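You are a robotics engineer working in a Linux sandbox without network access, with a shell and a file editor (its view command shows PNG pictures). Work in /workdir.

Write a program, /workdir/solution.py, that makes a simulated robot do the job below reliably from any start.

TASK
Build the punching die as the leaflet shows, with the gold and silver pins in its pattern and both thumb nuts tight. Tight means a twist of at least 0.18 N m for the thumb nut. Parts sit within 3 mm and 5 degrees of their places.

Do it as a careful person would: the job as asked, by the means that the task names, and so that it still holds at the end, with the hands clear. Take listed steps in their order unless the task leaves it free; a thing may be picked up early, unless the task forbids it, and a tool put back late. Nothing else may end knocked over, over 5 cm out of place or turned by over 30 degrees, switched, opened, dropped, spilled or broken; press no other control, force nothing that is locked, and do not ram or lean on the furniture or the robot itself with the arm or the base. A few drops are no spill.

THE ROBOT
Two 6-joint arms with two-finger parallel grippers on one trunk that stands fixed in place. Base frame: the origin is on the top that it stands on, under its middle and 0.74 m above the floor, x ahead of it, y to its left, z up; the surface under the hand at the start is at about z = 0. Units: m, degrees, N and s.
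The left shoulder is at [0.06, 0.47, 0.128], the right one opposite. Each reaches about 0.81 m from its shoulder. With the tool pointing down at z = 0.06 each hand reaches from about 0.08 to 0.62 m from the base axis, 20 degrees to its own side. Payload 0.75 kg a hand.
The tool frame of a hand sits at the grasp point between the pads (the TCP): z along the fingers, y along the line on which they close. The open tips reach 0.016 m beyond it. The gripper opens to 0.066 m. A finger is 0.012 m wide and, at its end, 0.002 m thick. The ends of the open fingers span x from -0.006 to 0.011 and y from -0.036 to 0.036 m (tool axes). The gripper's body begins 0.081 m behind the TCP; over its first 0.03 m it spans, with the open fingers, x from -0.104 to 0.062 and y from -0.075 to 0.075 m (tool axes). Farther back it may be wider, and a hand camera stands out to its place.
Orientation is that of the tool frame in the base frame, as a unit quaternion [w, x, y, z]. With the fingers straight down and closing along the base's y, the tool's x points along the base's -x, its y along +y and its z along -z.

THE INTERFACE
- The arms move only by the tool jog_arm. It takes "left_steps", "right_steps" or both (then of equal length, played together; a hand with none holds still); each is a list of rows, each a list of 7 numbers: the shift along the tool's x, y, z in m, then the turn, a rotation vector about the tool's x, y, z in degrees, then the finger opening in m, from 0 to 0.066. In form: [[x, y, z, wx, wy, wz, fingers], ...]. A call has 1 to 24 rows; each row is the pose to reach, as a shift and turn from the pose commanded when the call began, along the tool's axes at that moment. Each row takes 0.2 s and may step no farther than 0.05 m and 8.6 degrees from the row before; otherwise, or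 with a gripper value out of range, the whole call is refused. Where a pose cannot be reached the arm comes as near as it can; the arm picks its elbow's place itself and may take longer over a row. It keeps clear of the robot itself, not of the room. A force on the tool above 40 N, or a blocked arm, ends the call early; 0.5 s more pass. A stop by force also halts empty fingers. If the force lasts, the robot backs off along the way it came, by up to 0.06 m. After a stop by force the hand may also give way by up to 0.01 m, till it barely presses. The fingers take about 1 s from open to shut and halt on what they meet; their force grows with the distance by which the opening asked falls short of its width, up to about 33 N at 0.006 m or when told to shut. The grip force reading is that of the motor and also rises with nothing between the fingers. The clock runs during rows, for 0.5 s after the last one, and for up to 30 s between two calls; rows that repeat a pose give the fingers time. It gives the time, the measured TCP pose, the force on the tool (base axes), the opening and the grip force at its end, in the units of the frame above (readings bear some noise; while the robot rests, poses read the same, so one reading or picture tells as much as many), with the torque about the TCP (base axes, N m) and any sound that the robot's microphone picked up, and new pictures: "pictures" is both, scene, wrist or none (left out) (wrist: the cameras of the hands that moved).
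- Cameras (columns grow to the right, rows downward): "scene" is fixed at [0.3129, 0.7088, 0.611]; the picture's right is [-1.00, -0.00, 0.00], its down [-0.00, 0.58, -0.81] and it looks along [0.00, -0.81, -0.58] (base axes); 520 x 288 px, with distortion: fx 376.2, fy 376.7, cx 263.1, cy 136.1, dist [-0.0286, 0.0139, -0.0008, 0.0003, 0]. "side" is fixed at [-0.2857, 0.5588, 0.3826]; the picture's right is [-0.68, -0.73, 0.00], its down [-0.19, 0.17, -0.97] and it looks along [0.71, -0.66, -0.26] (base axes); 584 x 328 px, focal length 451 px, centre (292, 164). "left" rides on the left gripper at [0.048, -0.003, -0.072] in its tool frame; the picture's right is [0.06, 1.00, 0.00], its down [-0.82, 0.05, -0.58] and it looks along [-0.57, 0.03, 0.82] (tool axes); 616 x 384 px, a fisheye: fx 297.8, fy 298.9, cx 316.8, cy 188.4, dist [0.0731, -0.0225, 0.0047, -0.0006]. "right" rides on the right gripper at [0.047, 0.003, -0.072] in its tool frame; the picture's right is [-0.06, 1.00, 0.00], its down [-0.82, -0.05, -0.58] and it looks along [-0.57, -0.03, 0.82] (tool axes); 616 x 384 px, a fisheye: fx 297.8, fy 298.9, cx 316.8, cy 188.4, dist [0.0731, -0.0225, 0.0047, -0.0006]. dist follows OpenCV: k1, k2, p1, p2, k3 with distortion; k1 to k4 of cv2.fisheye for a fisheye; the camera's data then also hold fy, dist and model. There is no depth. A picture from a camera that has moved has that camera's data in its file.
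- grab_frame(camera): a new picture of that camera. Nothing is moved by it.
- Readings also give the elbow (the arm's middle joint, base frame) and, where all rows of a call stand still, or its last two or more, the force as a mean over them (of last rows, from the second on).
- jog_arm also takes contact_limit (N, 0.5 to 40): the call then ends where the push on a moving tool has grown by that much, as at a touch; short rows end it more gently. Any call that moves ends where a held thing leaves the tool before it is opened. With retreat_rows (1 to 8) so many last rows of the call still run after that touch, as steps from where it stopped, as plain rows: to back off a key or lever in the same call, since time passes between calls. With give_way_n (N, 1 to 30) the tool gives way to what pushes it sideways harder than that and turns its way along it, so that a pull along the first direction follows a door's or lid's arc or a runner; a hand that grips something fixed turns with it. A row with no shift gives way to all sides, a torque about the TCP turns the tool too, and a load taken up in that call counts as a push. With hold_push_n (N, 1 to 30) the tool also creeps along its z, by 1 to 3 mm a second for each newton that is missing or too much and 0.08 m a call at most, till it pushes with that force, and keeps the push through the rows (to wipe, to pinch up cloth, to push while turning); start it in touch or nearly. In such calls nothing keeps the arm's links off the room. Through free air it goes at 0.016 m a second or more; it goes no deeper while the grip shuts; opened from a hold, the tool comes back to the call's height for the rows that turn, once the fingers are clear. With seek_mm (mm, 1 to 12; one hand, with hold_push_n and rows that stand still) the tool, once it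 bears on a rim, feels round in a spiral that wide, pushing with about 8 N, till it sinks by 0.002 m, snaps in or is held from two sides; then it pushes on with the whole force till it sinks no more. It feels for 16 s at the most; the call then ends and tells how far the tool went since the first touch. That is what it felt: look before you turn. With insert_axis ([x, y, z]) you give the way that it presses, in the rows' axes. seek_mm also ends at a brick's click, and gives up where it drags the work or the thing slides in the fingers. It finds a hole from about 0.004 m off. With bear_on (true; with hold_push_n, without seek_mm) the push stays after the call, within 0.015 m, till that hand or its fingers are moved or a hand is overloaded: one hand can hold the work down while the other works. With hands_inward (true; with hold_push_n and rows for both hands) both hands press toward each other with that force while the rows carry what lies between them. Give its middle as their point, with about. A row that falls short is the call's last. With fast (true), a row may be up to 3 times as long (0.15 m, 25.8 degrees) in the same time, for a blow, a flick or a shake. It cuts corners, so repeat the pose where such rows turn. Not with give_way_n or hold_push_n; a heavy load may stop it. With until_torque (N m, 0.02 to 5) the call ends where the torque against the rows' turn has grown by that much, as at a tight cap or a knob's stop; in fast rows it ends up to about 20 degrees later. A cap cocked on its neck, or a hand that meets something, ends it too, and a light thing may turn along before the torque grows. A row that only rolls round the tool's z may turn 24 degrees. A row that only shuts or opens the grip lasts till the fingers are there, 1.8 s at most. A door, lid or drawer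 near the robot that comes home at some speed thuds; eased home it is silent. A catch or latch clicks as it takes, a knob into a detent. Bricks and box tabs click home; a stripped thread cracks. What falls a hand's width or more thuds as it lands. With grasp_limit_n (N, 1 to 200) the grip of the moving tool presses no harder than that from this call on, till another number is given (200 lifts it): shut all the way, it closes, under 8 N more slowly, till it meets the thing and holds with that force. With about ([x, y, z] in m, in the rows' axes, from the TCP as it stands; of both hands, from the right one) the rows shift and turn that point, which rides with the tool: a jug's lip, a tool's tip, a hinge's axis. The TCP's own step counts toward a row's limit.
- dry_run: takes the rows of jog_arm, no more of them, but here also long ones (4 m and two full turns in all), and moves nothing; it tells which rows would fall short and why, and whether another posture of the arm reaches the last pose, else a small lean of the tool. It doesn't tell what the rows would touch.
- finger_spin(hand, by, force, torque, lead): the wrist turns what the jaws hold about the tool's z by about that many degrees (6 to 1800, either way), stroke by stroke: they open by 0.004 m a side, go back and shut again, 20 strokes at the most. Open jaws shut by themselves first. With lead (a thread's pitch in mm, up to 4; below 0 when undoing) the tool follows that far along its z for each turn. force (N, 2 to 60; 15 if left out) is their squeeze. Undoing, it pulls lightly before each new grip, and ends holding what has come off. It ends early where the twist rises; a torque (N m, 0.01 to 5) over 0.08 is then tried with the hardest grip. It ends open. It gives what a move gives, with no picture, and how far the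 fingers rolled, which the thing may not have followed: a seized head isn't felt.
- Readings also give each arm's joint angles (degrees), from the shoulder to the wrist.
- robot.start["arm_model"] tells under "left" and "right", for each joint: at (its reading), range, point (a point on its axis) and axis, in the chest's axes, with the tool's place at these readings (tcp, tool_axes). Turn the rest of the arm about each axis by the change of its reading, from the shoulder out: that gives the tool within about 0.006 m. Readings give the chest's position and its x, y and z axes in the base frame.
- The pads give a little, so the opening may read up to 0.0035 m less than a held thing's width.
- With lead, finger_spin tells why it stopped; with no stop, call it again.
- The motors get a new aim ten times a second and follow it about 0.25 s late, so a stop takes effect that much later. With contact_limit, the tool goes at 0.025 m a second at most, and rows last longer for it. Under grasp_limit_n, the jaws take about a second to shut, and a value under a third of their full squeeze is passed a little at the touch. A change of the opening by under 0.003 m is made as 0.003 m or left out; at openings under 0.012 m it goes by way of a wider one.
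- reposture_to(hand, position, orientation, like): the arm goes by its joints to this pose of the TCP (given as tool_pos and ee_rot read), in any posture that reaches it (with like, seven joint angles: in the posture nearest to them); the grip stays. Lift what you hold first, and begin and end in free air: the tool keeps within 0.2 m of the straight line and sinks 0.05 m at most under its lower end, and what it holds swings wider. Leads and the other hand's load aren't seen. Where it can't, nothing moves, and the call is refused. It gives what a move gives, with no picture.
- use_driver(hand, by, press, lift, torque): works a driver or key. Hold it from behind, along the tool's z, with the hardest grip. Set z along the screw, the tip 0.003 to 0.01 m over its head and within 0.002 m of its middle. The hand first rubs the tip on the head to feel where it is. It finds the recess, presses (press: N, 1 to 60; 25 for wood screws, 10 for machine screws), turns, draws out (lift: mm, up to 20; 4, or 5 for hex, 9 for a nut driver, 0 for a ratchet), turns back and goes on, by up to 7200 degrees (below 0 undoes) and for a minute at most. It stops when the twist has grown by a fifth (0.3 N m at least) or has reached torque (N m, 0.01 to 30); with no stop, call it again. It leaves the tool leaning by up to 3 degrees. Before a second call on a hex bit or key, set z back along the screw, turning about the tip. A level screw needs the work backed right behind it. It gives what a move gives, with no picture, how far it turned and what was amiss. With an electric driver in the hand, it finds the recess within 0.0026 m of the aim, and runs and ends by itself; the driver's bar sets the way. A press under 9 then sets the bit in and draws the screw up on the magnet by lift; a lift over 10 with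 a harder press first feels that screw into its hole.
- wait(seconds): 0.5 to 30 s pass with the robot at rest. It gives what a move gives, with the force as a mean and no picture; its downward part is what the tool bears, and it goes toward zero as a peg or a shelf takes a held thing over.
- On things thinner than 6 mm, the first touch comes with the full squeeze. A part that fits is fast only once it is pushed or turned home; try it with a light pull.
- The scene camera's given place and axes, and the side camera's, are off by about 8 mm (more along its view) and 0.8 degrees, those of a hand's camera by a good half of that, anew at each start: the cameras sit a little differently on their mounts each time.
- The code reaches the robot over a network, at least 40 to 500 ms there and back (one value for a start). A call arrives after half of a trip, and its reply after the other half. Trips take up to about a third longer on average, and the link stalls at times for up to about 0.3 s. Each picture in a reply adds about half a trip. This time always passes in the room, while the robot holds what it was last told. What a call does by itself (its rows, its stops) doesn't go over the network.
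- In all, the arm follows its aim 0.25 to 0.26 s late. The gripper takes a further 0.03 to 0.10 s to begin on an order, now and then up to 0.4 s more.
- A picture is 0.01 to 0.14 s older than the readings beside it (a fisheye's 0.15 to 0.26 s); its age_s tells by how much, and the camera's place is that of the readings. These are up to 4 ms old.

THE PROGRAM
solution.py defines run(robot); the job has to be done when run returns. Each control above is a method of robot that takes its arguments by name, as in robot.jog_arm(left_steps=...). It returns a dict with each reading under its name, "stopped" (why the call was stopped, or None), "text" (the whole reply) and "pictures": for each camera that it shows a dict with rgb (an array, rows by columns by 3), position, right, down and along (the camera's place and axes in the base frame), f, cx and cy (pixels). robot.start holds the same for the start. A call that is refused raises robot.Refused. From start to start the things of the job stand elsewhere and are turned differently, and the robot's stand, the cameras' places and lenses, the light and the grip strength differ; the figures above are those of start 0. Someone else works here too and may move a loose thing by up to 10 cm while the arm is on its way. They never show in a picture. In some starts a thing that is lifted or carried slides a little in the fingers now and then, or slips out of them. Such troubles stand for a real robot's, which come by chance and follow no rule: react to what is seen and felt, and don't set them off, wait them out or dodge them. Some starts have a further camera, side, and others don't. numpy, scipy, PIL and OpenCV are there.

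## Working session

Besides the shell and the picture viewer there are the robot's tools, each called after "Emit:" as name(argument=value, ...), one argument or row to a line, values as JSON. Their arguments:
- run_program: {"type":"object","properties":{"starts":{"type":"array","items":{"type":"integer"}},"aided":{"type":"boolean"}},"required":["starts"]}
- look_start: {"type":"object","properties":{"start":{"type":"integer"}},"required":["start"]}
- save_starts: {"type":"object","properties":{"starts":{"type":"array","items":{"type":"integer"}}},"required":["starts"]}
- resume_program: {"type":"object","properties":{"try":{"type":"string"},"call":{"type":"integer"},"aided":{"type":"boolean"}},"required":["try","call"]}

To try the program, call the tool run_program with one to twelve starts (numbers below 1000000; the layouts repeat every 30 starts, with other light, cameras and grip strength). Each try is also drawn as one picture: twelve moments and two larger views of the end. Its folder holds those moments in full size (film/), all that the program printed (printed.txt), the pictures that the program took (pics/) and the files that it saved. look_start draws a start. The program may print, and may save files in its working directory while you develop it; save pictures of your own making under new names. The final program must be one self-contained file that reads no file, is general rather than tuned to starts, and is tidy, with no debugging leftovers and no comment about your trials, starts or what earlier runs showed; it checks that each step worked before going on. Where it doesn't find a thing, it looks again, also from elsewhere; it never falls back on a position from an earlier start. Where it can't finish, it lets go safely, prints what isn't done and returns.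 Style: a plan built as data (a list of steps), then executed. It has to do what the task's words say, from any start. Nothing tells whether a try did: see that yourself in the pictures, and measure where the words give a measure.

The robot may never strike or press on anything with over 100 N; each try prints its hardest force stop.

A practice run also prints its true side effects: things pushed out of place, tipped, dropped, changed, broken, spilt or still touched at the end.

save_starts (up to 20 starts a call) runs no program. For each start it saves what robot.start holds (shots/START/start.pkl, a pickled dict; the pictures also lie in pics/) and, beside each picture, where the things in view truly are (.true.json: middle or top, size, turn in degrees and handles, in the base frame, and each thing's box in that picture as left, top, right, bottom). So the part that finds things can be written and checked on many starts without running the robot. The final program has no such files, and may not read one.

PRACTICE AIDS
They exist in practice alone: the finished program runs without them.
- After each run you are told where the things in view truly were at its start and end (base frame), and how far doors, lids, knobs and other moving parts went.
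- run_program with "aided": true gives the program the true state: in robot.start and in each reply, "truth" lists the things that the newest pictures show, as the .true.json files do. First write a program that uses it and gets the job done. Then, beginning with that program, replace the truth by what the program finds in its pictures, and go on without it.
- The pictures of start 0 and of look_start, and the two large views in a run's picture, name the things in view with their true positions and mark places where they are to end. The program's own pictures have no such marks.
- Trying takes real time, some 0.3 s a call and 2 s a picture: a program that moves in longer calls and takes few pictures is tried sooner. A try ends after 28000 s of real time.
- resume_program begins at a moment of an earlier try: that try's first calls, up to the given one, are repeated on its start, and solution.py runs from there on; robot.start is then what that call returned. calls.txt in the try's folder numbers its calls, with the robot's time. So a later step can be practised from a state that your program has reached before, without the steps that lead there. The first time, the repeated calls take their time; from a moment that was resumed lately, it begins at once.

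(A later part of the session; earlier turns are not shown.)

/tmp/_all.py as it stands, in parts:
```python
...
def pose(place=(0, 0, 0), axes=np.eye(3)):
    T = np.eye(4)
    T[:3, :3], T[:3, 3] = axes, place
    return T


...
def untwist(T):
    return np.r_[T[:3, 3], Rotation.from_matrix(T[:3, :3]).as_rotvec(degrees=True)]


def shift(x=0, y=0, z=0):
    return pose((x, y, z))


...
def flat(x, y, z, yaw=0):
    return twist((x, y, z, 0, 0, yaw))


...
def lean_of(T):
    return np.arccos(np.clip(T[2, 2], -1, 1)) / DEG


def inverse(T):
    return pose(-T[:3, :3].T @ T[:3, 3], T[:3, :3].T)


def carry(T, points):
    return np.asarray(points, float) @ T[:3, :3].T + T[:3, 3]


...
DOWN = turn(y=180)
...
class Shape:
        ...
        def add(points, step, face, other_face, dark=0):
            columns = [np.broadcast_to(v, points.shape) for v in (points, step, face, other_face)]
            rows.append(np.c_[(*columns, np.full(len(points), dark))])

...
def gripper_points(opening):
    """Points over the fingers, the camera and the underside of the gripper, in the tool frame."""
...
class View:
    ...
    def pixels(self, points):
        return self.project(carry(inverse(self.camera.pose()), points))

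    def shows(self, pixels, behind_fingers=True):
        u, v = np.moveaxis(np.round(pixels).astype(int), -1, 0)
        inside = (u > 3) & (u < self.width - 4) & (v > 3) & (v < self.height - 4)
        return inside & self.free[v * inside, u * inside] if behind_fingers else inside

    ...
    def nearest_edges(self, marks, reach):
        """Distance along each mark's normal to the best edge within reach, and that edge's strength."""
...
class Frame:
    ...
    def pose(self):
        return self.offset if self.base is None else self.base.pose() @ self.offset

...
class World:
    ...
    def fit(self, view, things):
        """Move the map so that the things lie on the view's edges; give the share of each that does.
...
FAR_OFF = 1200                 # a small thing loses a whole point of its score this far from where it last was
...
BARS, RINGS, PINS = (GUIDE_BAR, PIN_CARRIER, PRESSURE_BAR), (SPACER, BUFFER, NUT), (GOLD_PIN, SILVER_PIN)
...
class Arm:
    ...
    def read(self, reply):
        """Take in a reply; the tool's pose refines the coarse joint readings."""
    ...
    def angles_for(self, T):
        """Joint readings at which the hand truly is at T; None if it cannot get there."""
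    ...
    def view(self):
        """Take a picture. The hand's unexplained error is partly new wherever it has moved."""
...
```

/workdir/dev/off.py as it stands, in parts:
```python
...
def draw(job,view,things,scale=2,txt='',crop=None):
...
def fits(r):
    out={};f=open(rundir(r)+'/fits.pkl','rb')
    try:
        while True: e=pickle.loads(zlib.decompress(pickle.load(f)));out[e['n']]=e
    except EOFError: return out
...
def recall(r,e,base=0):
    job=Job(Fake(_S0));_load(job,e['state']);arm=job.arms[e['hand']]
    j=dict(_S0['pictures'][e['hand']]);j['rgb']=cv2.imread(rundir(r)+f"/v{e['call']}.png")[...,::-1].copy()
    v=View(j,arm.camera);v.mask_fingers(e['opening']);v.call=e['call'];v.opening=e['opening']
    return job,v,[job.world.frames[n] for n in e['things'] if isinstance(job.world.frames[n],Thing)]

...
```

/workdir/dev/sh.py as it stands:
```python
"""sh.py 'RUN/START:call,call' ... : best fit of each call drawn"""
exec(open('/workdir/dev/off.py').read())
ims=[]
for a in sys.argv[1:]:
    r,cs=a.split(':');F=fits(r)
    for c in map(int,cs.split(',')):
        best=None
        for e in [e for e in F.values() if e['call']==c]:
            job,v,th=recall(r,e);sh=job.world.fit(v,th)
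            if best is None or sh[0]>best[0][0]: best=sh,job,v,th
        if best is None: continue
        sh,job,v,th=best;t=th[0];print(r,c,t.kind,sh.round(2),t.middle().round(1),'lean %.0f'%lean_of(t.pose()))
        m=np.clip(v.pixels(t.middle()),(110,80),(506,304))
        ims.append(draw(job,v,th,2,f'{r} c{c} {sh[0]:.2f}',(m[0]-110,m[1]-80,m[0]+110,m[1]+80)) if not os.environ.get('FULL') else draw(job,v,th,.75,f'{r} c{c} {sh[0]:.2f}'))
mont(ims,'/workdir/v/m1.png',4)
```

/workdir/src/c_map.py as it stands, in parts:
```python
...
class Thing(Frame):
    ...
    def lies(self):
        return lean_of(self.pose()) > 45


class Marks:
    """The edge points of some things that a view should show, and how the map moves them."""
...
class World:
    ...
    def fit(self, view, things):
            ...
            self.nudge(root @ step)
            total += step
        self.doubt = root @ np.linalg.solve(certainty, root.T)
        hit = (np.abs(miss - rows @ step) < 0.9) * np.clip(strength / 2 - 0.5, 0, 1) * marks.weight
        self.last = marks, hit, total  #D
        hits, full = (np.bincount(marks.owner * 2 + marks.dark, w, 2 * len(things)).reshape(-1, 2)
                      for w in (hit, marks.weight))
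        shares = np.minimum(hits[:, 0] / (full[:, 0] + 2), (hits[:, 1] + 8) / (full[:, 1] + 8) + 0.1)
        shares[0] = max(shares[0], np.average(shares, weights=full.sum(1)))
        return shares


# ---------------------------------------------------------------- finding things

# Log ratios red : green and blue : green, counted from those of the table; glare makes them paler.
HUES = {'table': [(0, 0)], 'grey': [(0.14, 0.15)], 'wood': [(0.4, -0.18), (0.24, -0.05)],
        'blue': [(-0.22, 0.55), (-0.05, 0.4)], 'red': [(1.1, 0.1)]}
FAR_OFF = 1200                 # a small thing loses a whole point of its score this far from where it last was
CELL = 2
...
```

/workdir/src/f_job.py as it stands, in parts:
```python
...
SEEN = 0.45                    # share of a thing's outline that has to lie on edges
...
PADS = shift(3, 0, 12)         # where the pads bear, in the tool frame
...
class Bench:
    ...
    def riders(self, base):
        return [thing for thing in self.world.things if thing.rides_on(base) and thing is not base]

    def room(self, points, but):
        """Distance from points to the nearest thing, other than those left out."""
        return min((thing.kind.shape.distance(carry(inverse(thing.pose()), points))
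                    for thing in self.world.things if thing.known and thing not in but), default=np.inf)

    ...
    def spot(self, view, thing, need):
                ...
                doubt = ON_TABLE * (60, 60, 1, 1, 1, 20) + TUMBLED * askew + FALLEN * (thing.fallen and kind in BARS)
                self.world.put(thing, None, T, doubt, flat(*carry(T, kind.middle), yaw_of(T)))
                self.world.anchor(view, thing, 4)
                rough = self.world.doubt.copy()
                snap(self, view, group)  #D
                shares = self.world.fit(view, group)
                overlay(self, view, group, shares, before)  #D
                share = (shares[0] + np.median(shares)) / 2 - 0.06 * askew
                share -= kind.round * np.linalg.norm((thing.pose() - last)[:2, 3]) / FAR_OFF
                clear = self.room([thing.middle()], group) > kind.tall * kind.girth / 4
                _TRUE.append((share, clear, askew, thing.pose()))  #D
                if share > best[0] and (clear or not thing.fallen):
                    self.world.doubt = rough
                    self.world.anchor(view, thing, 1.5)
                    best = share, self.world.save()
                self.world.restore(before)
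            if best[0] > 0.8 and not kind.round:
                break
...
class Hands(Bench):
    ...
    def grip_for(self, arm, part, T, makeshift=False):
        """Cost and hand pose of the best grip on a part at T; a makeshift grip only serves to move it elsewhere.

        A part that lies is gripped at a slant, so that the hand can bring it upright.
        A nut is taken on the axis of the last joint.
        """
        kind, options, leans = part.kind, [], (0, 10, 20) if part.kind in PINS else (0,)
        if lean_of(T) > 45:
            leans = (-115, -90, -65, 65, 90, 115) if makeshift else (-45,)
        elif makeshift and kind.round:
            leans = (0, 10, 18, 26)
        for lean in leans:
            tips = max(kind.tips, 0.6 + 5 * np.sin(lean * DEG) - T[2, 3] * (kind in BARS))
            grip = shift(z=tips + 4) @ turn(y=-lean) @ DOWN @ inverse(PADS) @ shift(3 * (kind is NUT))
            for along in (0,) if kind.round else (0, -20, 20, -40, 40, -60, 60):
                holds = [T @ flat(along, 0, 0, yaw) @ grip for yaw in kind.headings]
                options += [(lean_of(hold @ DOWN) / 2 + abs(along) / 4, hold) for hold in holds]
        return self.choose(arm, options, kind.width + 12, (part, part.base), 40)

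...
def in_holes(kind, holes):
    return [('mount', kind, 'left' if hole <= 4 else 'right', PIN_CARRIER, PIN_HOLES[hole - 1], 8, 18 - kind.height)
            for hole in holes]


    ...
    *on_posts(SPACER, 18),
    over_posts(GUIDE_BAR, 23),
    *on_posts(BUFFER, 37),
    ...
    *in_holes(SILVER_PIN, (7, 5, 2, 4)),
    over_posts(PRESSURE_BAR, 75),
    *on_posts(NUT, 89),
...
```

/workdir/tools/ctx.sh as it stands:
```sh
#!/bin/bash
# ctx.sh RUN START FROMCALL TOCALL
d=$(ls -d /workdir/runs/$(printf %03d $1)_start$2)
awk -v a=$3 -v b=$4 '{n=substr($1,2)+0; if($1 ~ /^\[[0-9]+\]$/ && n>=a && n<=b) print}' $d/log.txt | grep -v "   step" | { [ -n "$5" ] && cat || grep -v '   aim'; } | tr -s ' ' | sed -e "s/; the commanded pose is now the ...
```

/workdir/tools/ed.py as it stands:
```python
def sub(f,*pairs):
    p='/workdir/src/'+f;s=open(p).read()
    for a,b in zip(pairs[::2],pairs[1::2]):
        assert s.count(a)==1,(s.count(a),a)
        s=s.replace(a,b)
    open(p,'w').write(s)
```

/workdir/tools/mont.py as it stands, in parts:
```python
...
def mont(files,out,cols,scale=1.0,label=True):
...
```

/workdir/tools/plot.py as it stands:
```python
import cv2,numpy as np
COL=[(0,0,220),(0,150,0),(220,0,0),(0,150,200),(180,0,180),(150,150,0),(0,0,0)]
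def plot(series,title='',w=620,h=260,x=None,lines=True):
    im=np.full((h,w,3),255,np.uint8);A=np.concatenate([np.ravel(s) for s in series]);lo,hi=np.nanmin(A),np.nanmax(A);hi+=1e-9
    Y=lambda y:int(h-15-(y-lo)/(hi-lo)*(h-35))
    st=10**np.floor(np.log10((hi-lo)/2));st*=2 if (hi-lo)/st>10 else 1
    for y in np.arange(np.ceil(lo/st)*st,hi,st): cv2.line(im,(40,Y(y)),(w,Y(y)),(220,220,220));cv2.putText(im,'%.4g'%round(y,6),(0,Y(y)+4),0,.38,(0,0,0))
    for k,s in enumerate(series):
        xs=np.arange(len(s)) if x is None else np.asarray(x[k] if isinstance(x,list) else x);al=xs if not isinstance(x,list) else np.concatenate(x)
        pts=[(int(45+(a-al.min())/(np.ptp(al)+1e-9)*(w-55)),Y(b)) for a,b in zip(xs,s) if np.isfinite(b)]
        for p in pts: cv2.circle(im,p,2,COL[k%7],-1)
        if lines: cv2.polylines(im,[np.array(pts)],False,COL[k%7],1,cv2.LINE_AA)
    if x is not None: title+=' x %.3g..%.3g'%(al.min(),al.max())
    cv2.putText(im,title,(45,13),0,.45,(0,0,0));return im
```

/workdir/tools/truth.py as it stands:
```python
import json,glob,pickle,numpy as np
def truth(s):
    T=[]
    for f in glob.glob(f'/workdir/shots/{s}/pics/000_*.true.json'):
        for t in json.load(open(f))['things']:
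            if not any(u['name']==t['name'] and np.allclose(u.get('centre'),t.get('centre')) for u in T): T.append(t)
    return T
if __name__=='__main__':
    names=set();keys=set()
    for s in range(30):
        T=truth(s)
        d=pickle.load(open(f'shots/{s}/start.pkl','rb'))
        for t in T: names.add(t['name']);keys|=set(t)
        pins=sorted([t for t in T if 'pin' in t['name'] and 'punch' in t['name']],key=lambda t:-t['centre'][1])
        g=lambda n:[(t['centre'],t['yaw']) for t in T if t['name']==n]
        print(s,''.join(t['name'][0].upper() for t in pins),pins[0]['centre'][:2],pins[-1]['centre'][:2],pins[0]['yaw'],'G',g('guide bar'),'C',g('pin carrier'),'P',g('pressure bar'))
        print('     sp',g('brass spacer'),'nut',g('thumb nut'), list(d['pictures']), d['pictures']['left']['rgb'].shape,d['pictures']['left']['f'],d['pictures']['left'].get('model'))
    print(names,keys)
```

```bash
cd /workdir && tools/ctx.sh 46 233 301 335 | head -60; FULL=1 python3 dev/sh.py '46/233:307,309,311,313'; cat dev/off.py
```

```text
[301] DROP pin carrier rise 69.69 [ 316.03 -358.01 84.32]
[301] TROUBLE practice drop of the pin carrier
[309] fit#186 pin ca:0.73 prior 1.4 n 308
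[309] fit#187 pin ca:0.74 prior 3.1 n 308
[309] fit#188 pin ca:0.73 prior 3.0 n 308
[309] found again pin carrier [ 291.61 -362.21 17.87 2.97 -3.78 2.51]
[309] pick pin carrier right 13.16 [ 25. -6. 140. -2. 41. 20.] 16.33
[312] fit#189 pin ca:0.92 prior 2.3 n 201
[314] fit#190 pin ca:0.87 prior 1.3 n 197
[316] dip 16.79 told 14.79 left 1.75
[317] dip 16.79 told 16.54 left -0.34
[318] fit#191 pin ca:0.90 prior 0.9 n 208
[318] closed in [ 0.47 0.62 0.14 -1.11 -0.36 0.08]
[319] grip 25.4
[321] fit#192 pin ca:0.86 prior 0.4 n 208
[321] held [-0.28 -0.03 -1.16] [ 0.1 -0.55 -0.26 0.11 0.46 -0.05] w 25.4
[321] thread pin carrier right 5.82 [ 63. 34. 70. -3. 74. -28.] 14.6
[324] fit#193 die:0.96 guide :0.97 prior 0.9 n 151
[324] fit#194 pin ca:0.86 prior 0.3 n 208
[324] held [-0.27 -0.05 -1.05] [ 0. 0.01 0.11 0. -0.05 0.09] w 25.4
[327] fit#195 pin ca:0.82 prior 0.4 n 208
[327] held [-0.32 -0.07 -1.01] [-0.04 -0.07 -1.08 -0.04 0.02 1.17] w 25.4
[328] fit#196 die:0.73 guide :0.90 spacer:0.33 buffer:0.60 pin ca:0.65 prior 1.7 n 473
[328] watched [ 121.28 0.58 94.04 -122.5 -0.11 91.84] [ 0.42 -0.49 -0.19 0.41 0.04 -0.15] [-0.62 -0.1 -0.99] die [294.82 -25.15 0. -0. 0. 89.76]
[332] dip 10.81 told 8.81 left 1.14
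[333] fit#197 pin ca:0.86 prior 2.9 n 199
[333] held [-0.65 -0.15 -1.13] [ 0.34 -0.17 -9.29 -0.41 0.08 9.01] w 25.4
[333] dipped 0 [ -0.68 -0.71 1.69 -0.06 -0.09 -15.72]
46/233 309 pin carrier [0.74] [ 291.3 -362.4   21.9] lean 5
import sys,os,glob;sys.path.insert(0,'/workdir/tools')
os.system('/workdir/build.py -o' if 0 else 'true')
_src=''.join(open(f).read() for f in sorted(glob.glob('/workdir/src/*.py')));open('/tmp/_all.py','w').write(_src)
exec(compile(_src,'/tmp/_all.py','exec'))
from mont import mont
from plot import plot
from truth import truth
import json
_LINES=[]
def log(*a): _LINES.append(' '.join(map(str,a)))
class Fake:
    count=0
    def __init__(s,start): s.start=start
    def jog_arm(s,**k): return s.start
def start(s): return pickle.load(open(f'/workdir/shots/{s}/start.pkl','rb'))
def draw(job,view,things,scale=2,txt='',crop=None):
    im=cv2.resize(view.image[...,::-1].astype(np.uint8),None,fx=scale,fy=scale,interpolation=cv2.INTER_CUBIC)
    m=Marks(job.world,view,things)
    if len(m.pixel):
        d,st=view.nearest_edges(m,2)
        for u,a,b in zip(m.pixel,d,st): cv2.circle(im,tuple(np.round(((u+0.5)*scale-0.5)*16).astype(int).tolist()),int(7*scale**.7),(0,255,0) if abs(a)<.9 and b>2 else (255,0,255),-1,cv2.LINE_AA,4)
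    if crop: im=im[int(crop[1]*scale):int(crop[3]*scale),int(crop[0]*scale):int(crop[2]*scale)].copy()
    cv2.putText(im,txt,(3,14),0,.5,(0,255,255),1)
    return im
def rundir(r): r=str(r).split('/')+['*'];return glob.glob(f'/workdir/runs/{int(r[0]):03d}_start{r[1]}')[0]
def fits(r):
    out={};f=open(rundir(r)+'/fits.pkl','rb')
    try:
        while True: e=pickle.loads(zlib.decompress(pickle.load(f)));out[e['n']]=e
    except EOFError: return out
_S0=start(0)
def recall(r,e,base=0):
    job=Job(Fake(_S0));_load(job,e['state']);arm=job.arms[e['hand']]
    j=dict(_S0['pictures'][e['hand']]);j['rgb']=cv2.imread(rundir(r)+f"/v{e['call']}.png")[...,::-1].copy()
    v=View(j,arm.camera);v.mask_fingers(e['opening']);v.call=e['call'];v.opening=e['opening']
    return job,v,[job.world.frames[n] for n in e['things'] if isinstance(job.world.frames[n],Thing)]

def show(r,ns,out='/workdir/v/m1.png',cols=3,scale=0.85,crop=None,refit=True):
    F=fits(r);ims=[]
    for n in ns:
        job,v,th=recall(r,F[n]);sh=job.world.fit(v,th) if refit else [0]
        ims.append(draw(job,v,th,scale,f'#{n} c{v.call} {th[0].kind.name} {sh[0]:.2f}',crop))
    mont(ims,out,cols)
```

View /workdir/v/m1.png

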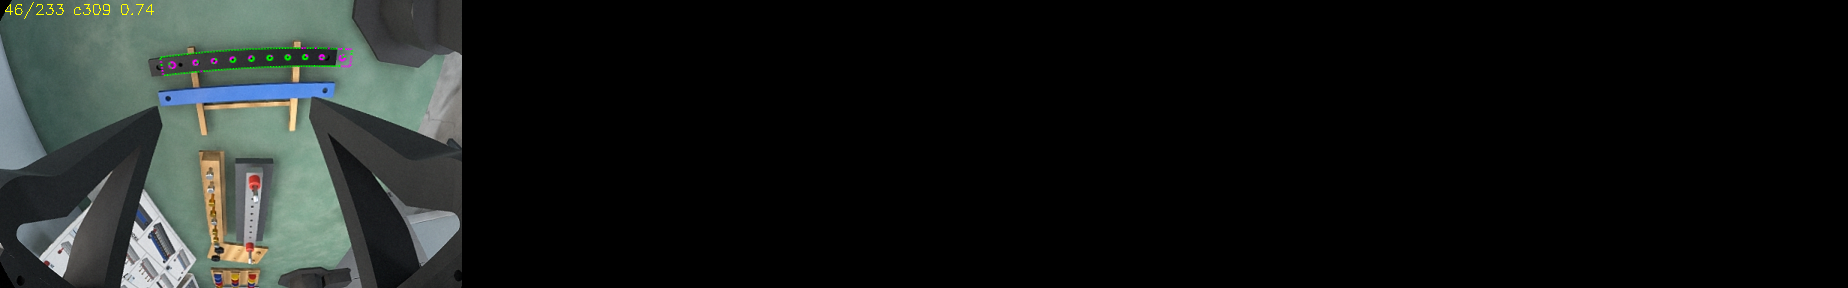

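```bash
cd /workdir && cat > /tmp/a.py <<'E'
exec(open('/workdir/dev/off.py').read())
r='46/233';F=fits(r);ims=[]
for n in (186,187,188):
    job,v,th=recall(r,F[n]);p0=untwist(th[0].pose());sh=job.world.fit(v,th);print(n,p0,untwist(th[0].pose()),sh)
    ims.append(draw(job,v,th,2.5,f'{n} {sh[0]:.2f}',(170,30,500,150)))
job,v,th=recall(r,F[186]);th[0].offset=th[0].offset@shift(20);sh=job.world.fit(v,th);print(untwist(th[0].pose()),sh)
ims.append(draw(job,v,th,2.5,f'x {sh[0]:.2f}',(170,30,500,150)))
mont(ims,'/workdir/v/m1.png',2)
E
python3 /tmp/a.py; sed -n '/^class View/,$p' src/b_shape.py
```

```text
186 [ 316. -356.    6.    0.    0.    3.] [ 316.09 -358.65   11.46    1.73   -0.06    3.57] [0.73]
187 [ 296.03 -357.05    6.      0.      0.      3.  ] [ 291.61 -362.21   17.87    2.97   -3.78    2.51] [0.74]
188 [ 335.97 -354.95    6.      0.      0.      3.  ] [ 340.61 -359.27   18.      2.96    1.87    3.99] [0.73]
[ 340.71 -358.72   16.59    1.86    3.11    4.47] [0.69]
class View:
    """One picture of a hand's fisheye camera; free marks what the fingers leave in sight."""

    def __init__(self, picture, camera):
        self.image = picture['rgb'].astype(np.float32)
        self.height, self.width = self.image.shape[:2]
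        self.focal = np.array([picture['f'], picture['fy']])
        self.centre = np.array([picture['cx'], picture['cy']])
        self.lens = np.r_[np.array(picture['dist'])[::-1], 1]
        self.camera, self.free, self.layers = camera, np.ones((self.height, self.width), bool), {}

    def project(self, points):
        """Pixels of points given in the camera's frame."""
        off = np.hypot(points[..., 0], points[..., 1]) + 1e-9
        angle = np.arctan2(off, points[..., 2])
        bent = angle * np.polyval(self.lens, np.minimum(angle, 1.5) ** 2)
        return points[..., :2] * (bent / off)[..., None] * self.focal + self.centre

    def pixels(self, points):
        return self.project(carry(inverse(self.camera.pose()), points))

    def shows(self, pixels, behind_fingers=True):
        u, v = np.moveaxis(np.round(pixels).astype(int), -1, 0)
        inside = (u > 3) & (u < self.width - 4) & (v > 3) & (v < self.height - 4)
        return inside & self.free[v * inside, u * inside] if behind_fingers else inside

    def sample(self, pixels, image=None, smooth=cv2.INTER_LINEAR):
        return cv2.remap(self.image if image is None else image, pixels.astype(np.float32), None,
                         smooth, borderMode=cv2.BORDER_REPLICATE)

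    def mask_fingers(self, opening):
        mask = np.zeros(self.free.shape, np.uint8)
        for side, corners in zip((-1, 1), finger_corners(opening)):
            corners[0] += (corners[0] - corners[1]) * 0.18
            corners[4] += (corners[3] - corners[4]) * 0.09
            rim = np.vstack([np.linspace(a, b, 8) for a, b in zip(corners, corners[1:])])
            rim = self.project(carry(inverse(self.camera.offset), rim))
            out = rim[-1, 0] + side * 900
            rim = np.vstack([rim, (out, rim[-1, 1] - 40), (out, 900), (rim[0, 0], 900)])
            cv2.fillPoly(mask, [np.round(rim).astype(np.int32)], 1)
        self.free = cv2.dilate(mask, np.ones((7, 7), np.uint8)) == 0

    def edge_layers(self, blur):
        """Strength of edges in eight directions, spread over blur pixels."""
        if not self.layers:
            smooth = cv2.GaussianBlur(self.image, (0, 0), 0.8)
            gx, gy = (cv2.Sobel(smooth, -1, i, 1 - i, scale=1 / 8) for i in (1, 0))
            xx, xy, yy = (gx * gx).mean(2), (gx * gy).mean(2), (gy * gy).mean(2)
            self.layers[0] = []
            for angle in np.arange(8) * np.pi / 8:
                c, s = np.cos(angle), np.sin(angle)
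                across = np.maximum(c * c * xx + 2 * c * s * xy + s * s * yy, 0)
                edge = np.maximum(np.sqrt(across) - 1.5 * np.sqrt(np.maximum(xx + yy - across, 0)) - 0.4, 0)
                self.layers[0].append((edge / (edge + 2.5)).astype(np.float32))
        if blur not in self.layers:
            disc = cv2.getStructuringElement(cv2.MORPH_ELLIPSE, (blur // 2 * 2 + 1,) * 2)
            layers = [cv2.GaussianBlur(cv2.dilate(e, disc), (0, 0), 0.6 * blur) for e in self.layers[0]]
            self.layers[blur] = np.pad(layers, ((0, 0), (1, 1), (1, 1)), constant_values=0.15)
        return self.layers[blur]

    def search(self, marks, motion, blurs, count=2500):
        """The x, in standard deviations, for which marks moved by motion @ x lie best on edges."""
        chance, size = np.random.default_rng(0), motion.shape[2]
        mean, spread = np.zeros(size), np.eye(size)
        layer = np.round(np.arctan2(marks.normal[:, 1], marks.normal[:, 0]) / (np.pi / 8)).astype(np.int32) % 8
        motion, start = motion.astype(np.float32), marks.pixel.astype(np.float32) + 1.5
        weight = (marks.weight / marks.weight.sum()).astype(np.float32)
        for blur in blurs:
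            layers = self.edge_layers(blur)
            trials = (mean + chance.standard_normal((count, size)) @ spread.T).astype(np.float32)
            trials[0] = mean
            u, v = (np.clip(trials @ motion[:, i].T + start[:, i], 0, limit + 1).astype(np.int32)
                    for i, limit in enumerate((self.width, self.height)))
            score = layers.ravel()[(layer * (self.height + 2) + v) * (self.width + 2) + u] @ weight
            best = trials[np.argsort(0.002 * (trials ** 2).sum(1) - score)[:count // 40]]
            mean = (best[0] + best[:8].mean(0)) / 2
            spread = np.linalg.cholesky((best - mean).T @ (best - mean) * 1.2 / len(best)
                                        + 0.03 * spread @ spread.T + 1e-8 * np.eye(size))
        return best[0].astype(float)

    def nearest_edges(self, marks, reach):
        """Distance along each mark's normal to the best edge within reach, and that edge's strength."""
        steps = np.arange(-reach - 1.5, reach + 1.6, 0.5)
        across = marks.pixel[:, None] + marks.normal[:, None] * steps[:, None]
        along = (marks.normal[:, ::-1] * (1, -1) * np.where(marks.dark, 0.5, 1)[:, None])[:, None]
        colour = sum(self.sample(across + along * i, smooth=cv2.INTER_CUBIC) for i in (-1, 0, 1)) / 3
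        slope = (colour[:, 4:] - colour[:, :-4] + colour[:, 3:-1] - colour[:, 1:-3]) / 3
        slope = np.where(marks.dark[:, None], slope.mean(2), np.sqrt((slope ** 2).mean(2)))
        before, here, after, steps = slope[:, :-2], slope[:, 1:-1], slope[:, 2:], steps[3:-3]
        peaks = np.where((here >= before) & (here > after) & (here > 1), here, 0)
        best = np.arange(len(peaks)), (np.sqrt(peaks) * np.exp(-1.4 * (steps / reach) ** 2)).argmax(1)
        curve = np.minimum(before[best] - 2 * here[best] + after[best], -1e-6)
        fine = np.clip(0.25 * (before[best] - after[best]) / curve, -0.5, 0.5)
        return steps[best[1]] + fine, peaks[best]
```

View /workdir/v/m1.png

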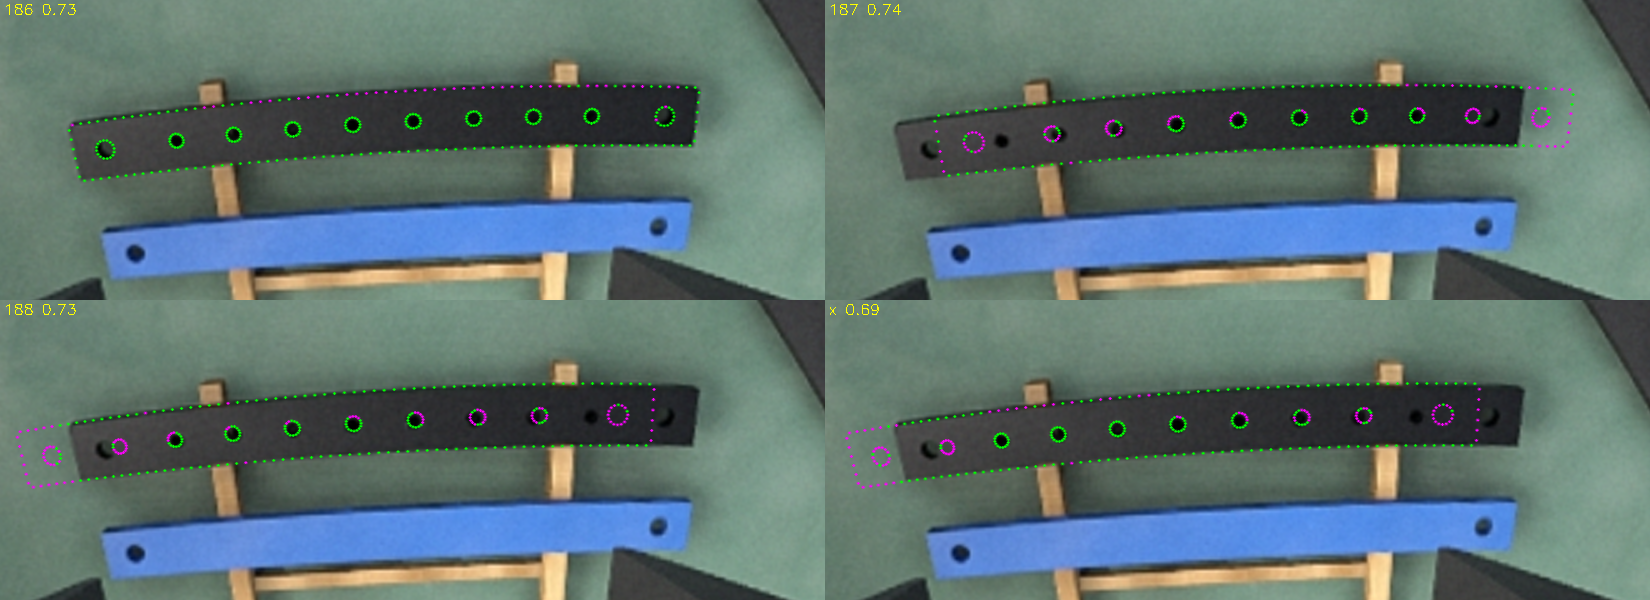

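```bash
cd /workdir && python3 - <<'E'
import sys;sys.path.insert(0,'tools')
from ed import sub
sub('c_map.py',
'''        shares[0] = max(shares[0], np.average(shares, weights=full.sum(1)))
        return shares
''','''        shares[0] = max(shares[0], np.average(shares, weights=full.sum(1)))
        return shares

    def lengthwise(self, view, thing):
        """Share of a thing's marks that lie on edges, each counted by what it tells of a shift along the thing."""
        marks = Marks(self, view, [thing])
        miss, strength = view.nearest_edges(marks, 2)
        telling = marks.weight * (marks.normal * marks.motion[..., thing.index.start]).sum(1) ** 2
        return telling @ ((np.abs(miss) < 0.9) & (strength > 2)) / telling.sum()
''')
E
cat > dev/alias.py <<'E'
exec(open('/workdir/dev/off.py').read())
for d in sorted(sum((glob.glob('/workdir/runs/'+a) for a in sys.argv[1:]),[])):
    r=d.split('/')[-1].replace('_start','/');F=fits(r);by={}
    for e in F.values():
        if not e['things']: continue
        st=e['state'];i=e['things'][0];k=st['frames'][i].get('kind')
        if k and k[1] in('GUIDE_BAR','PIN_CARRIER','PRESSURE_BAR') and st['frames'][i]['base'][1] is None: by.setdefault((e['call'],k[1]),[]).append(e)
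    for (c,k),es in by.items():
        if len(es)<3: continue
        out=[]
        for e in es:
            job,v,th=recall(r,e);sh=job.world.fit(v,th)[0]
            out.append((sh,job.world.lengthwise(v,th[0]) if sh>0 else 0,th[0].pose()))
        b=max(out,key=lambda o:o[0]+o[1])
        print(r,c,k[:5],' '.join(f'{s:.2f}/{l:.2f}@{(inverse(b[2])@T)[0,3]:.0f}' for s,l,T in out),flush=True)
E
(timeout 550 python3 dev/alias.py '046_*' '040_start214' > /tmp/al1.txt &) ; timeout 550 python3 dev/alias.py '043_*' > /tmp/al2.txt; cat /tmp/al1.txt /tmp/al2.txt | cut -c1-150
```

```text
046/220 29 GUIDE 0.94/0.81@0 0.70/0.43@-25 0.65/0.39@25
046/220 31 PIN_C 0.94/0.87@0 0.73/0.37@-25 0.77/0.48@25
046/220 33 PRESS 0.71/0.90@1 0.70/0.92@0 0.71/0.90@2 0.33/0.01@-141 0.37/0.07@-121 0.30/0.01@-160
046/224 29 GUIDE 0.95/0.96@0 0.83/0.57@-25 0.87/0.76@25
046/224 31 PIN_C 0.94/0.96@0 0.77/0.60@-25 0.81/0.57@25
046/224 33 PRESS 0.80/0.98@0 0.80/0.98@-1 0.80/0.98@1
046/232 29 GUIDE 0.97/0.97@0 0.78/0.56@-26 0.97/0.97@0
046/232 31 PIN_C 0.96/0.92@0 0.95/0.91@-1 0.79/0.54@25
046/232 33 PRESS 0.83/0.98@-1 0.83/0.97@-2 0.83/0.98@0
046/232 163 GUIDE 0.93/1.00@0 0.79/0.60@-25 0.93/1.00@0
046/232 319 PIN_C 0.82/0.97@0 0.67/0.56@-25 0.67/0.38@24
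046/233 29 GUIDE 0.97/0.99@0 0.89/0.71@-25 0.87/0.72@26
046/233 31 PIN_C 0.96/0.99@0 0.82/0.64@-26 0.82/0.62@25
046/233 33 PRESS 0.81/0.97@1 0.81/0.97@0 0.81/0.97@1
046/233 309 PIN_C 0.73/0.99@0 0.74/0.49@-25 0.73/0.38@24
046/234 29 GUIDE 0.97/0.91@0 0.88/0.74@-26 0.97/0.86@0
046/234 31 GUIDE 0.88/0.96@0 0.74/0.54@-25 0.77/0.59@25
046/234 33 PIN_C 0.89/0.95@0 0.72/0.53@-26 0.87/0.89@0
046/234 35 PRESS 0.89/0.96@0 0.88/0.87@-1 0.89/0.94@0
046/234 339 PIN_C 0.86/0.97@0 0.75/0.48@-25 0.74/0.64@25
046/235 29 GUIDE 0.97/0.98@0 0.86/0.69@-26 0.86/0.63@25
046/235 31 GUIDE 0.96/1.00@0 0.83/0.67@-25 0.86/0.66@26
046/235 33 PIN_C 0.90/0.99@0 0.77/0.64@-25 0.79/0.62@26
046/235 35 PRESS 0.89/0.98@0 0.89/0.97@-1 0.90/0.97@0
046/235 156 GUIDE 0.96/1.00@0 0.84/0.66@-25 0.82/0.63@25
046/236 29 GUIDE 0.97/0.96@0 0.80/0.56@-25 0.82/0.64@26
046/236 31 PIN_C 0.90/0.96@0 0.76/0.56@-25 0.76/0.61@26
046/236 33 PRESS 0.72/0.89@1 0.72/0.95@0 0.69/0.61@2 0.32/0.02@193 0.35/0.11@175 0.31/0.18@214 0.47/0.06@-92 0.25/0.17@-106 0.51/0.08@-71
046/237 29 GUIDE 0.96/0.92@0 0.66/0.44@-25 0.85/0.63@25
046/237 31 PIN_C 0.90/0.80@0 0.76/0.50@-26 0.71/0.33@24
046/237 33 PRESS 0.71/0.93@-1 0.69/0.65@-2 0.71/0.96@0 0.54/0.07@187 0.58/0.13@169 0.51/0.14@206 0.60/0.04@129 0.62/0.11@109 0.59/0.02@149
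046/237 328 PIN_C 0.88/0.78@0 0.72/0.35@-25 0.68/0.25@24
046/237 345 PIN_C 0.90/0.78@0 0.72/0.29@-25 0.67/0.23@24
043/220 29 GUIDE 0.92/0.79@0 0.72/0.44@-25 0.70/0.45@25
043/220 31 PIN_C 0.93/0.86@0 0.75/0.42@-25 0.79/0.47@25
043/220 33 PRESS 0.71/0.94@0 0.70/0.84@-1 0.70/0.85@1
043/221 29 GUIDE 0.96/1.00@0 0.87/0.65@-25 0.85/0.54@26
043/221 31 GUIDE 0.95/1.00@0 0.81/0.66@-25 0.83/0.63@26
043/221 33 PIN_C 0.83/0.64@-26 0.73/0.55@-51 0.96/0.99@0
043/221 35 PRESS 0.85/0.91@-1 0.75/0.46@-21 0.85/0.99@0
043/222 29 GUIDE 0.90/0.94@0 0.81/0.60@-26 0.77/0.55@24
043/222 31 PIN_C 0.93/0.91@0 0.77/0.53@-26 0.77/0.59@25
043/222 33 PRESS 0.97/0.97@0 0.96/0.89@-1 0.97/0.91@1
043/222 187 GUIDE 0.99/0.96@0 0.81/0.63@-25 0.74/0.51@25
043/223 29 GUIDE 0.97/0.97@0 0.82/0.56@-26 0.81/0.64@25
043/223 31 PIN_C 0.92/0.82@0 0.77/0.48@-25 0.77/0.49@25
043/223 33 PRESS 0.72/0.97@1 0.72/0.97@0 0.72/0.97@2
043/223 156 GUIDE 0.87/1.00@0 0.78/0.62@-25 0.78/0.63@25
043/224 29 GUIDE 0.96/1.00@0 0.83/0.56@-26 0.89/0.76@25
043/224 31 PIN_C 0.97/1.00@0 0.97/0.99@-1 0.80/0.65@25
043/224 33 PRESS 0.81/0.98@0 0.81/0.98@-1 0.82/0.96@1
043/225 29 GUIDE 0.97/0.93@0 0.78/0.57@-25 0.76/0.55@25
043/225 31 PIN_C 0.97/0.98@0 0.90/0.74@-25 0.82/0.73@25
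043/225 34 PIN_C 0.87/0.90@0 0.73/0.54@-25 0.74/0.56@25
043/225 37 PRESS 0.95/0.89@0 0.82/0.36@-13 0.94/0.89@1
043/225 155 GUIDE 0.99/1.00@0 0.83/0.68@-25 0.80/0.60@25
043/226 29 GUIDE 0.96/0.99@0 0.80/0.57@-25 0.79/0.57@25
043/226 31 PIN_C 0.94/0.98@0 0.83/0.67@-25 0.78/0.59@25
043/226 33 PRESS 0.71/0.88@-1 0.71/0.88@-2 0.71/0.91@0 0.39/0.16@185 0.55/0.16@168 0.46/0.20@205 0.50/0.08@130 0.54/0.14@109 0.52/0.16@152
043/227 29 GUIDE 0.91/0.76@0 0.67/0.43@-24 0.66/0.42@25
043/227 31 PIN_C 0.88/0.84@0 0.77/0.60@-24 0.75/0.50@26
043/227 33 PIN_C 0.81/0.90@0 0.67/0.57@-25 0.69/0.54@25
043/227 35 PRESS 0.71/0.92@1 0.72/0.98@0 0.70/0.84@2 0.58/0.02@127 0.59/0.04@105 0.58/0.02@146 0.52/0.03@190 0.57/0.07@172 0.49/0.11@214
043/228 29 GUIDE 0.96/0.99@0 0.84/0.62@-25 0.92/0.75@25
043/228 31 GUIDE 0.93/1.00@0 0.81/0.63@-26 0.78/0.64@25
043/228 33 PIN_C 0.95/0.97@0 0.78/0.52@-26 0.77/0.54@25
043/228 35 PRESS 0.74/0.99@-1 0.74/0.99@-1 0.74/1.00@0 0.40/0.07@-131 0.33/0.19@-142 0.44/0.10@-111 0.31/0.04@-188 0.28/0.13@-208 0.35/0.10@-166
043/228 201 GUIDE 0.91/1.00@0 0.81/0.64@-25 0.83/0.63@25
043/229 29 GUIDE 0.97/0.99@0 0.86/0.69@-25 0.93/0.74@25
043/229 31 GUIDE 0.98/1.00@0 0.83/0.64@-25 0.82/0.65@26
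043/229 33 PIN_C 0.90/0.97@0 0.75/0.58@-25 0.89/0.97@0
043/229 35 PRESS 0.88/0.97@-0 0.88/0.97@-1 0.89/0.97@0
043/229 148 GUIDE 0.97/1.00@0 0.82/0.63@-25 0.82/0.62@25
```

```bash
cd /workdir && python3 - <<'E'
import sys;sys.path.insert(0,'tools')
from ed import sub
sub('f_job.py',
'''                share -= kind.round * np.linalg.norm((thing.pose() - last)[:2, 3]) / FAR_OFF
''','''                if kind in BARS and share > SEEN:
                    share = (share + self.world.lengthwise(view, thing)) / 2
                share -= kind.round * np.linalg.norm((thing.pose() - last)[:2, 3]) / FAR_OFF
''')
E
cat > /tmp/a.py <<'E'
exec(open('/workdir/dev/off.py').read())
for r,c in (('46/224',92),('46/233',1119)):
    F=fits(r);e=[e for e in F.values() if e['call']<=c+1][-1]
    job,v,th=recall(r,e);job.world.fit(v,th)
    for arm in job.arms.values():
        for part in job.riders(arm.hand):
            print(part.kind,arm.name,untwist(inverse(PADS)@part.offset@DOWN),lean_of(DOWN@part.offset))
            kind=part.kind
            for x,y in ((210,180*arm.side),(210,0)):
              for yaw in list(kind.headings)[::2]:
                T=flat(x,y,0,90+yaw)@inverse(part.offset);body=carry(T,gripper_points(kind.width+10))
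                print(x,y,yaw,arm.angles_for(T),arm.angles_for(shift(z=50)@T) is not None,body[:,2].min().round(1),round(job.room(body,[part]),1),job.grip_for(arm,part,flat(x,y,0,90+yaw))[0])
E
python3 /tmp/a.py | cut -c1-150; grep -n "def gripper_points" -A14 src/*.py; python3 dev/sh.py '46/224:80,89,92' '46/237:473,475,477,479,481,483'
```

```text
spacer left [  8.62  -0.13   3.67 -25.18  60.82 -40.72] 64.24761421156414
210 180 0 None False -8.8 52.2 0.1133123394390893
210 180 30 None False -8.8 9.4 0.11331233943908832
210 180 60 None False -8.8 -7.8 0.1133123394390893
210 180 90 None False -8.8 -6.6 0.11331233943908832
210 180 120 [-46.48  43.6   87.82 -25.72 107.7  156.43] True -8.8 -7.1 0.1133123394390893
210 180 150 [-36.89  35.32 105.57 -41.54  91.82 150.58] True -8.8 -4.1 0.11331233943908786
210 180 180 [-29.82  26.14 126.22 -61.13  75.08 152.36] True -8.8 -4.1 0.1133123394390885
210 180 210 [-29.29  18.06 146.93 -92.98  62.49 163.29] True -8.8 0.8 0.1133123394390893
210 180 240 None True -8.8 9.1 0.1133123394390871
210 180 270 None False -8.8 44.5 0.11331233943908883
210 180 300 None False -8.8 52.9 0.11331233943908872
210 180 330 None False -8.8 61.1 0.11331233943908872
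210 0 0 None False -8.8 36.2 5.252628437006198
210 0 30 None False -8.8 9.1 5.252628010119376
210 0 60 None False -8.8 -7.8 5.252628010119375
210 0 90 None False -8.8 -7.8 5.252628437006198
210 0 120 None False -8.8 -7.8 5.252628010119375
210 0 150 [-52.61  53.97  66.1  -53.32  95.94 127.03] True -8.8 -7.8 5.252628010119376
210 0 180 [-50.74  38.99  97.64 -72.06  69.2  132.54] True -8.8 -7.5 5.252628010119375
210 0 210 [ -56.12   28.7   120.3  -109.     48.65  147.8 ] True -8.8 -7.2 5.252628010119374
210 0 240 None False -8.8 8.4 5.252628010119376
210 0 270 None False -8.8 35.9 5.252628010119376
210 0 300 None False -8.8 43.2 5.252628010119374
210 0 330 None False -8.8 43.5 5.252628010119374
pin carrier right [ -0.66  -0.13  -2.67   0.27 -41.5    0.07] 41.503506090277135
210 -180 0 [ 72.27  35.51  92.95 -16.64  90.23 -14.92] True -7.5 -6.7 2.673293933316091
210 0 0 None False -7.5 -3.2 6.56144976598087
src/b_shape.py:106:def gripper_points(opening):
src/b_shape.py-107-    """Points over the fingers, the camera and the underside of the gripper, in the tool frame."""
src/b_shape.py-108-    up, a, b, side = (v.ravel() for v in np.meshgrid((0, 6, 14, 24, 36, 50, 62, 76, 90), (0, 0.5, 1),
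src/b_shape.py-109-                                                     (0, 0.33, 0.67, 1), (-1, 1)))
src/b_shape.py-110-    thickness = np.interp(up, (0, 55, 62), (2.2, 26, 42))
src/b_shape.py-111-    fingers = np.c_[-4.9 - 0.36 * up + a * (9.8 + 0.56 * up), side * (opening / 2 + b * thickness), -up]
src/b_shape.py-112-    camera = [(x, y, -84) for x in (30, 44, 58) for y in (-21, -7, 7, 21)]
src/b_shape.py-113-    body = [(x, y, -97) for x in np.linspace(-108, 58, 12) for y in np.linspace(-75, 75, 11)]
src/b_shape.py-114-    return np.vstack([fingers, camera, body]) + FINGER_TIP
src/b_shape.py-115-
src/b_shape.py-116-
src/b_shape.py-117-def finger_shape(opening):
src/b_shape.py-118-    lines = []
src/b_shape.py-119-    for far, tip_far, tip_near, tip_outer, near in finger_corners(opening):
src/b_shape.py-120-        for a, b, start, end, count in ((tip_outer, near, 0.03, 0.75, 40), (tip_far, far, 0.06, 0.75, 40),
46/224 80 spacer [0.9] [290.  237.2  21.2] lean 47
46/224 89 spacer [0.59] [289.8 238.1  19.4] lean 46
46/224 92 spacer [0.68] [291.2 239.3  59.8] lean 45
46/237 477 gold pin [0.76] [ 226.2 -264.4    7. ] lean 88
46/237 479 gold pin [0.75] [390.6  61.1   8.8] lean 91
46/237 481 gold pin [0.82] [ 315.1 -262.1    7.5] lean 86
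46/237 483 gold pin [0.75] [395.6 -24.1   9.9] lean 87
```

View /workdir/v/m1.png

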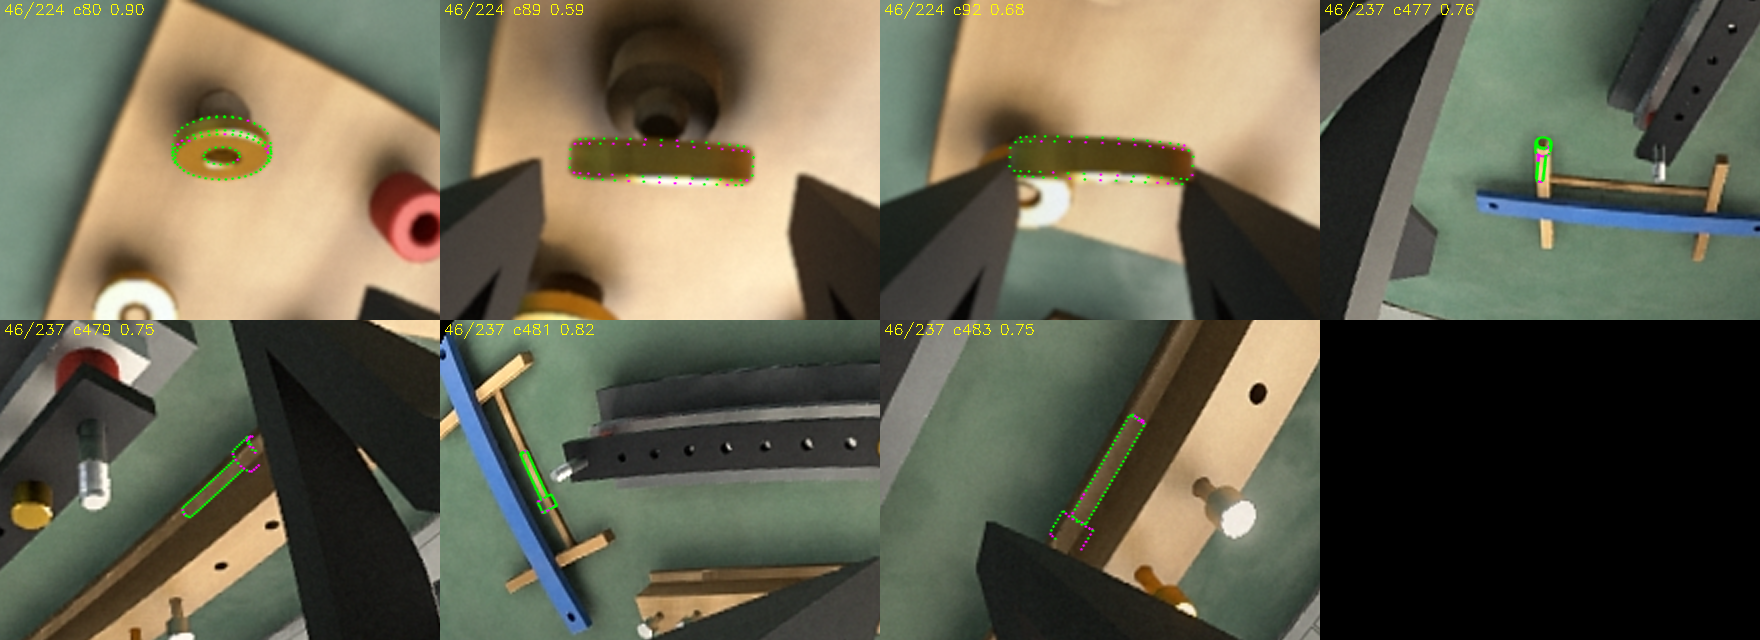

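```bash
cd /workdir && python3 - <<'E'
import sys;sys.path.insert(0,'tools')
from ed import sub
sub('c_map.py',"        return lean_of(self.pose()) > 45","        return self.kind.tall and lean_of(self.pose()) > 45")
sub('f_job.py',"        if lean_of(T) > 45:\n","        if kind.tall and lean_of(T) > 45:\n")
E
cat > /tmp/a.py <<'E'
exec(open('/workdir/dev/off.py').read())
r='46/237';F=fits(r);ims=[];seen=set()
for e in F.values():
    if 470<e['call']<530 and e['call'] not in seen:
        seen.add(e['call']);job,v,th=recall(r,e);m=v.pixels(np.array([185,18,26.]))
        if v.shows(m,False):
            m=np.clip(m,(60,60),(555,323)).astype(int);im=v.image[m[1]-60:m[1]+60,m[0]-60:m[0]+60,::-1].astype(np.uint8)
            im=cv2.resize(im,None,fx=2.5,fy=2.5,interpolation=cv2.INTER_CUBIC);cv2.putText(im,str(e['call']),(3,14),0,.5,(0,255,255),1);ims.append(im)
mont(ims[:6],'/workdir/v/m1.png',6)
E
python3 /tmp/a.py
```

```text
(no output)
```

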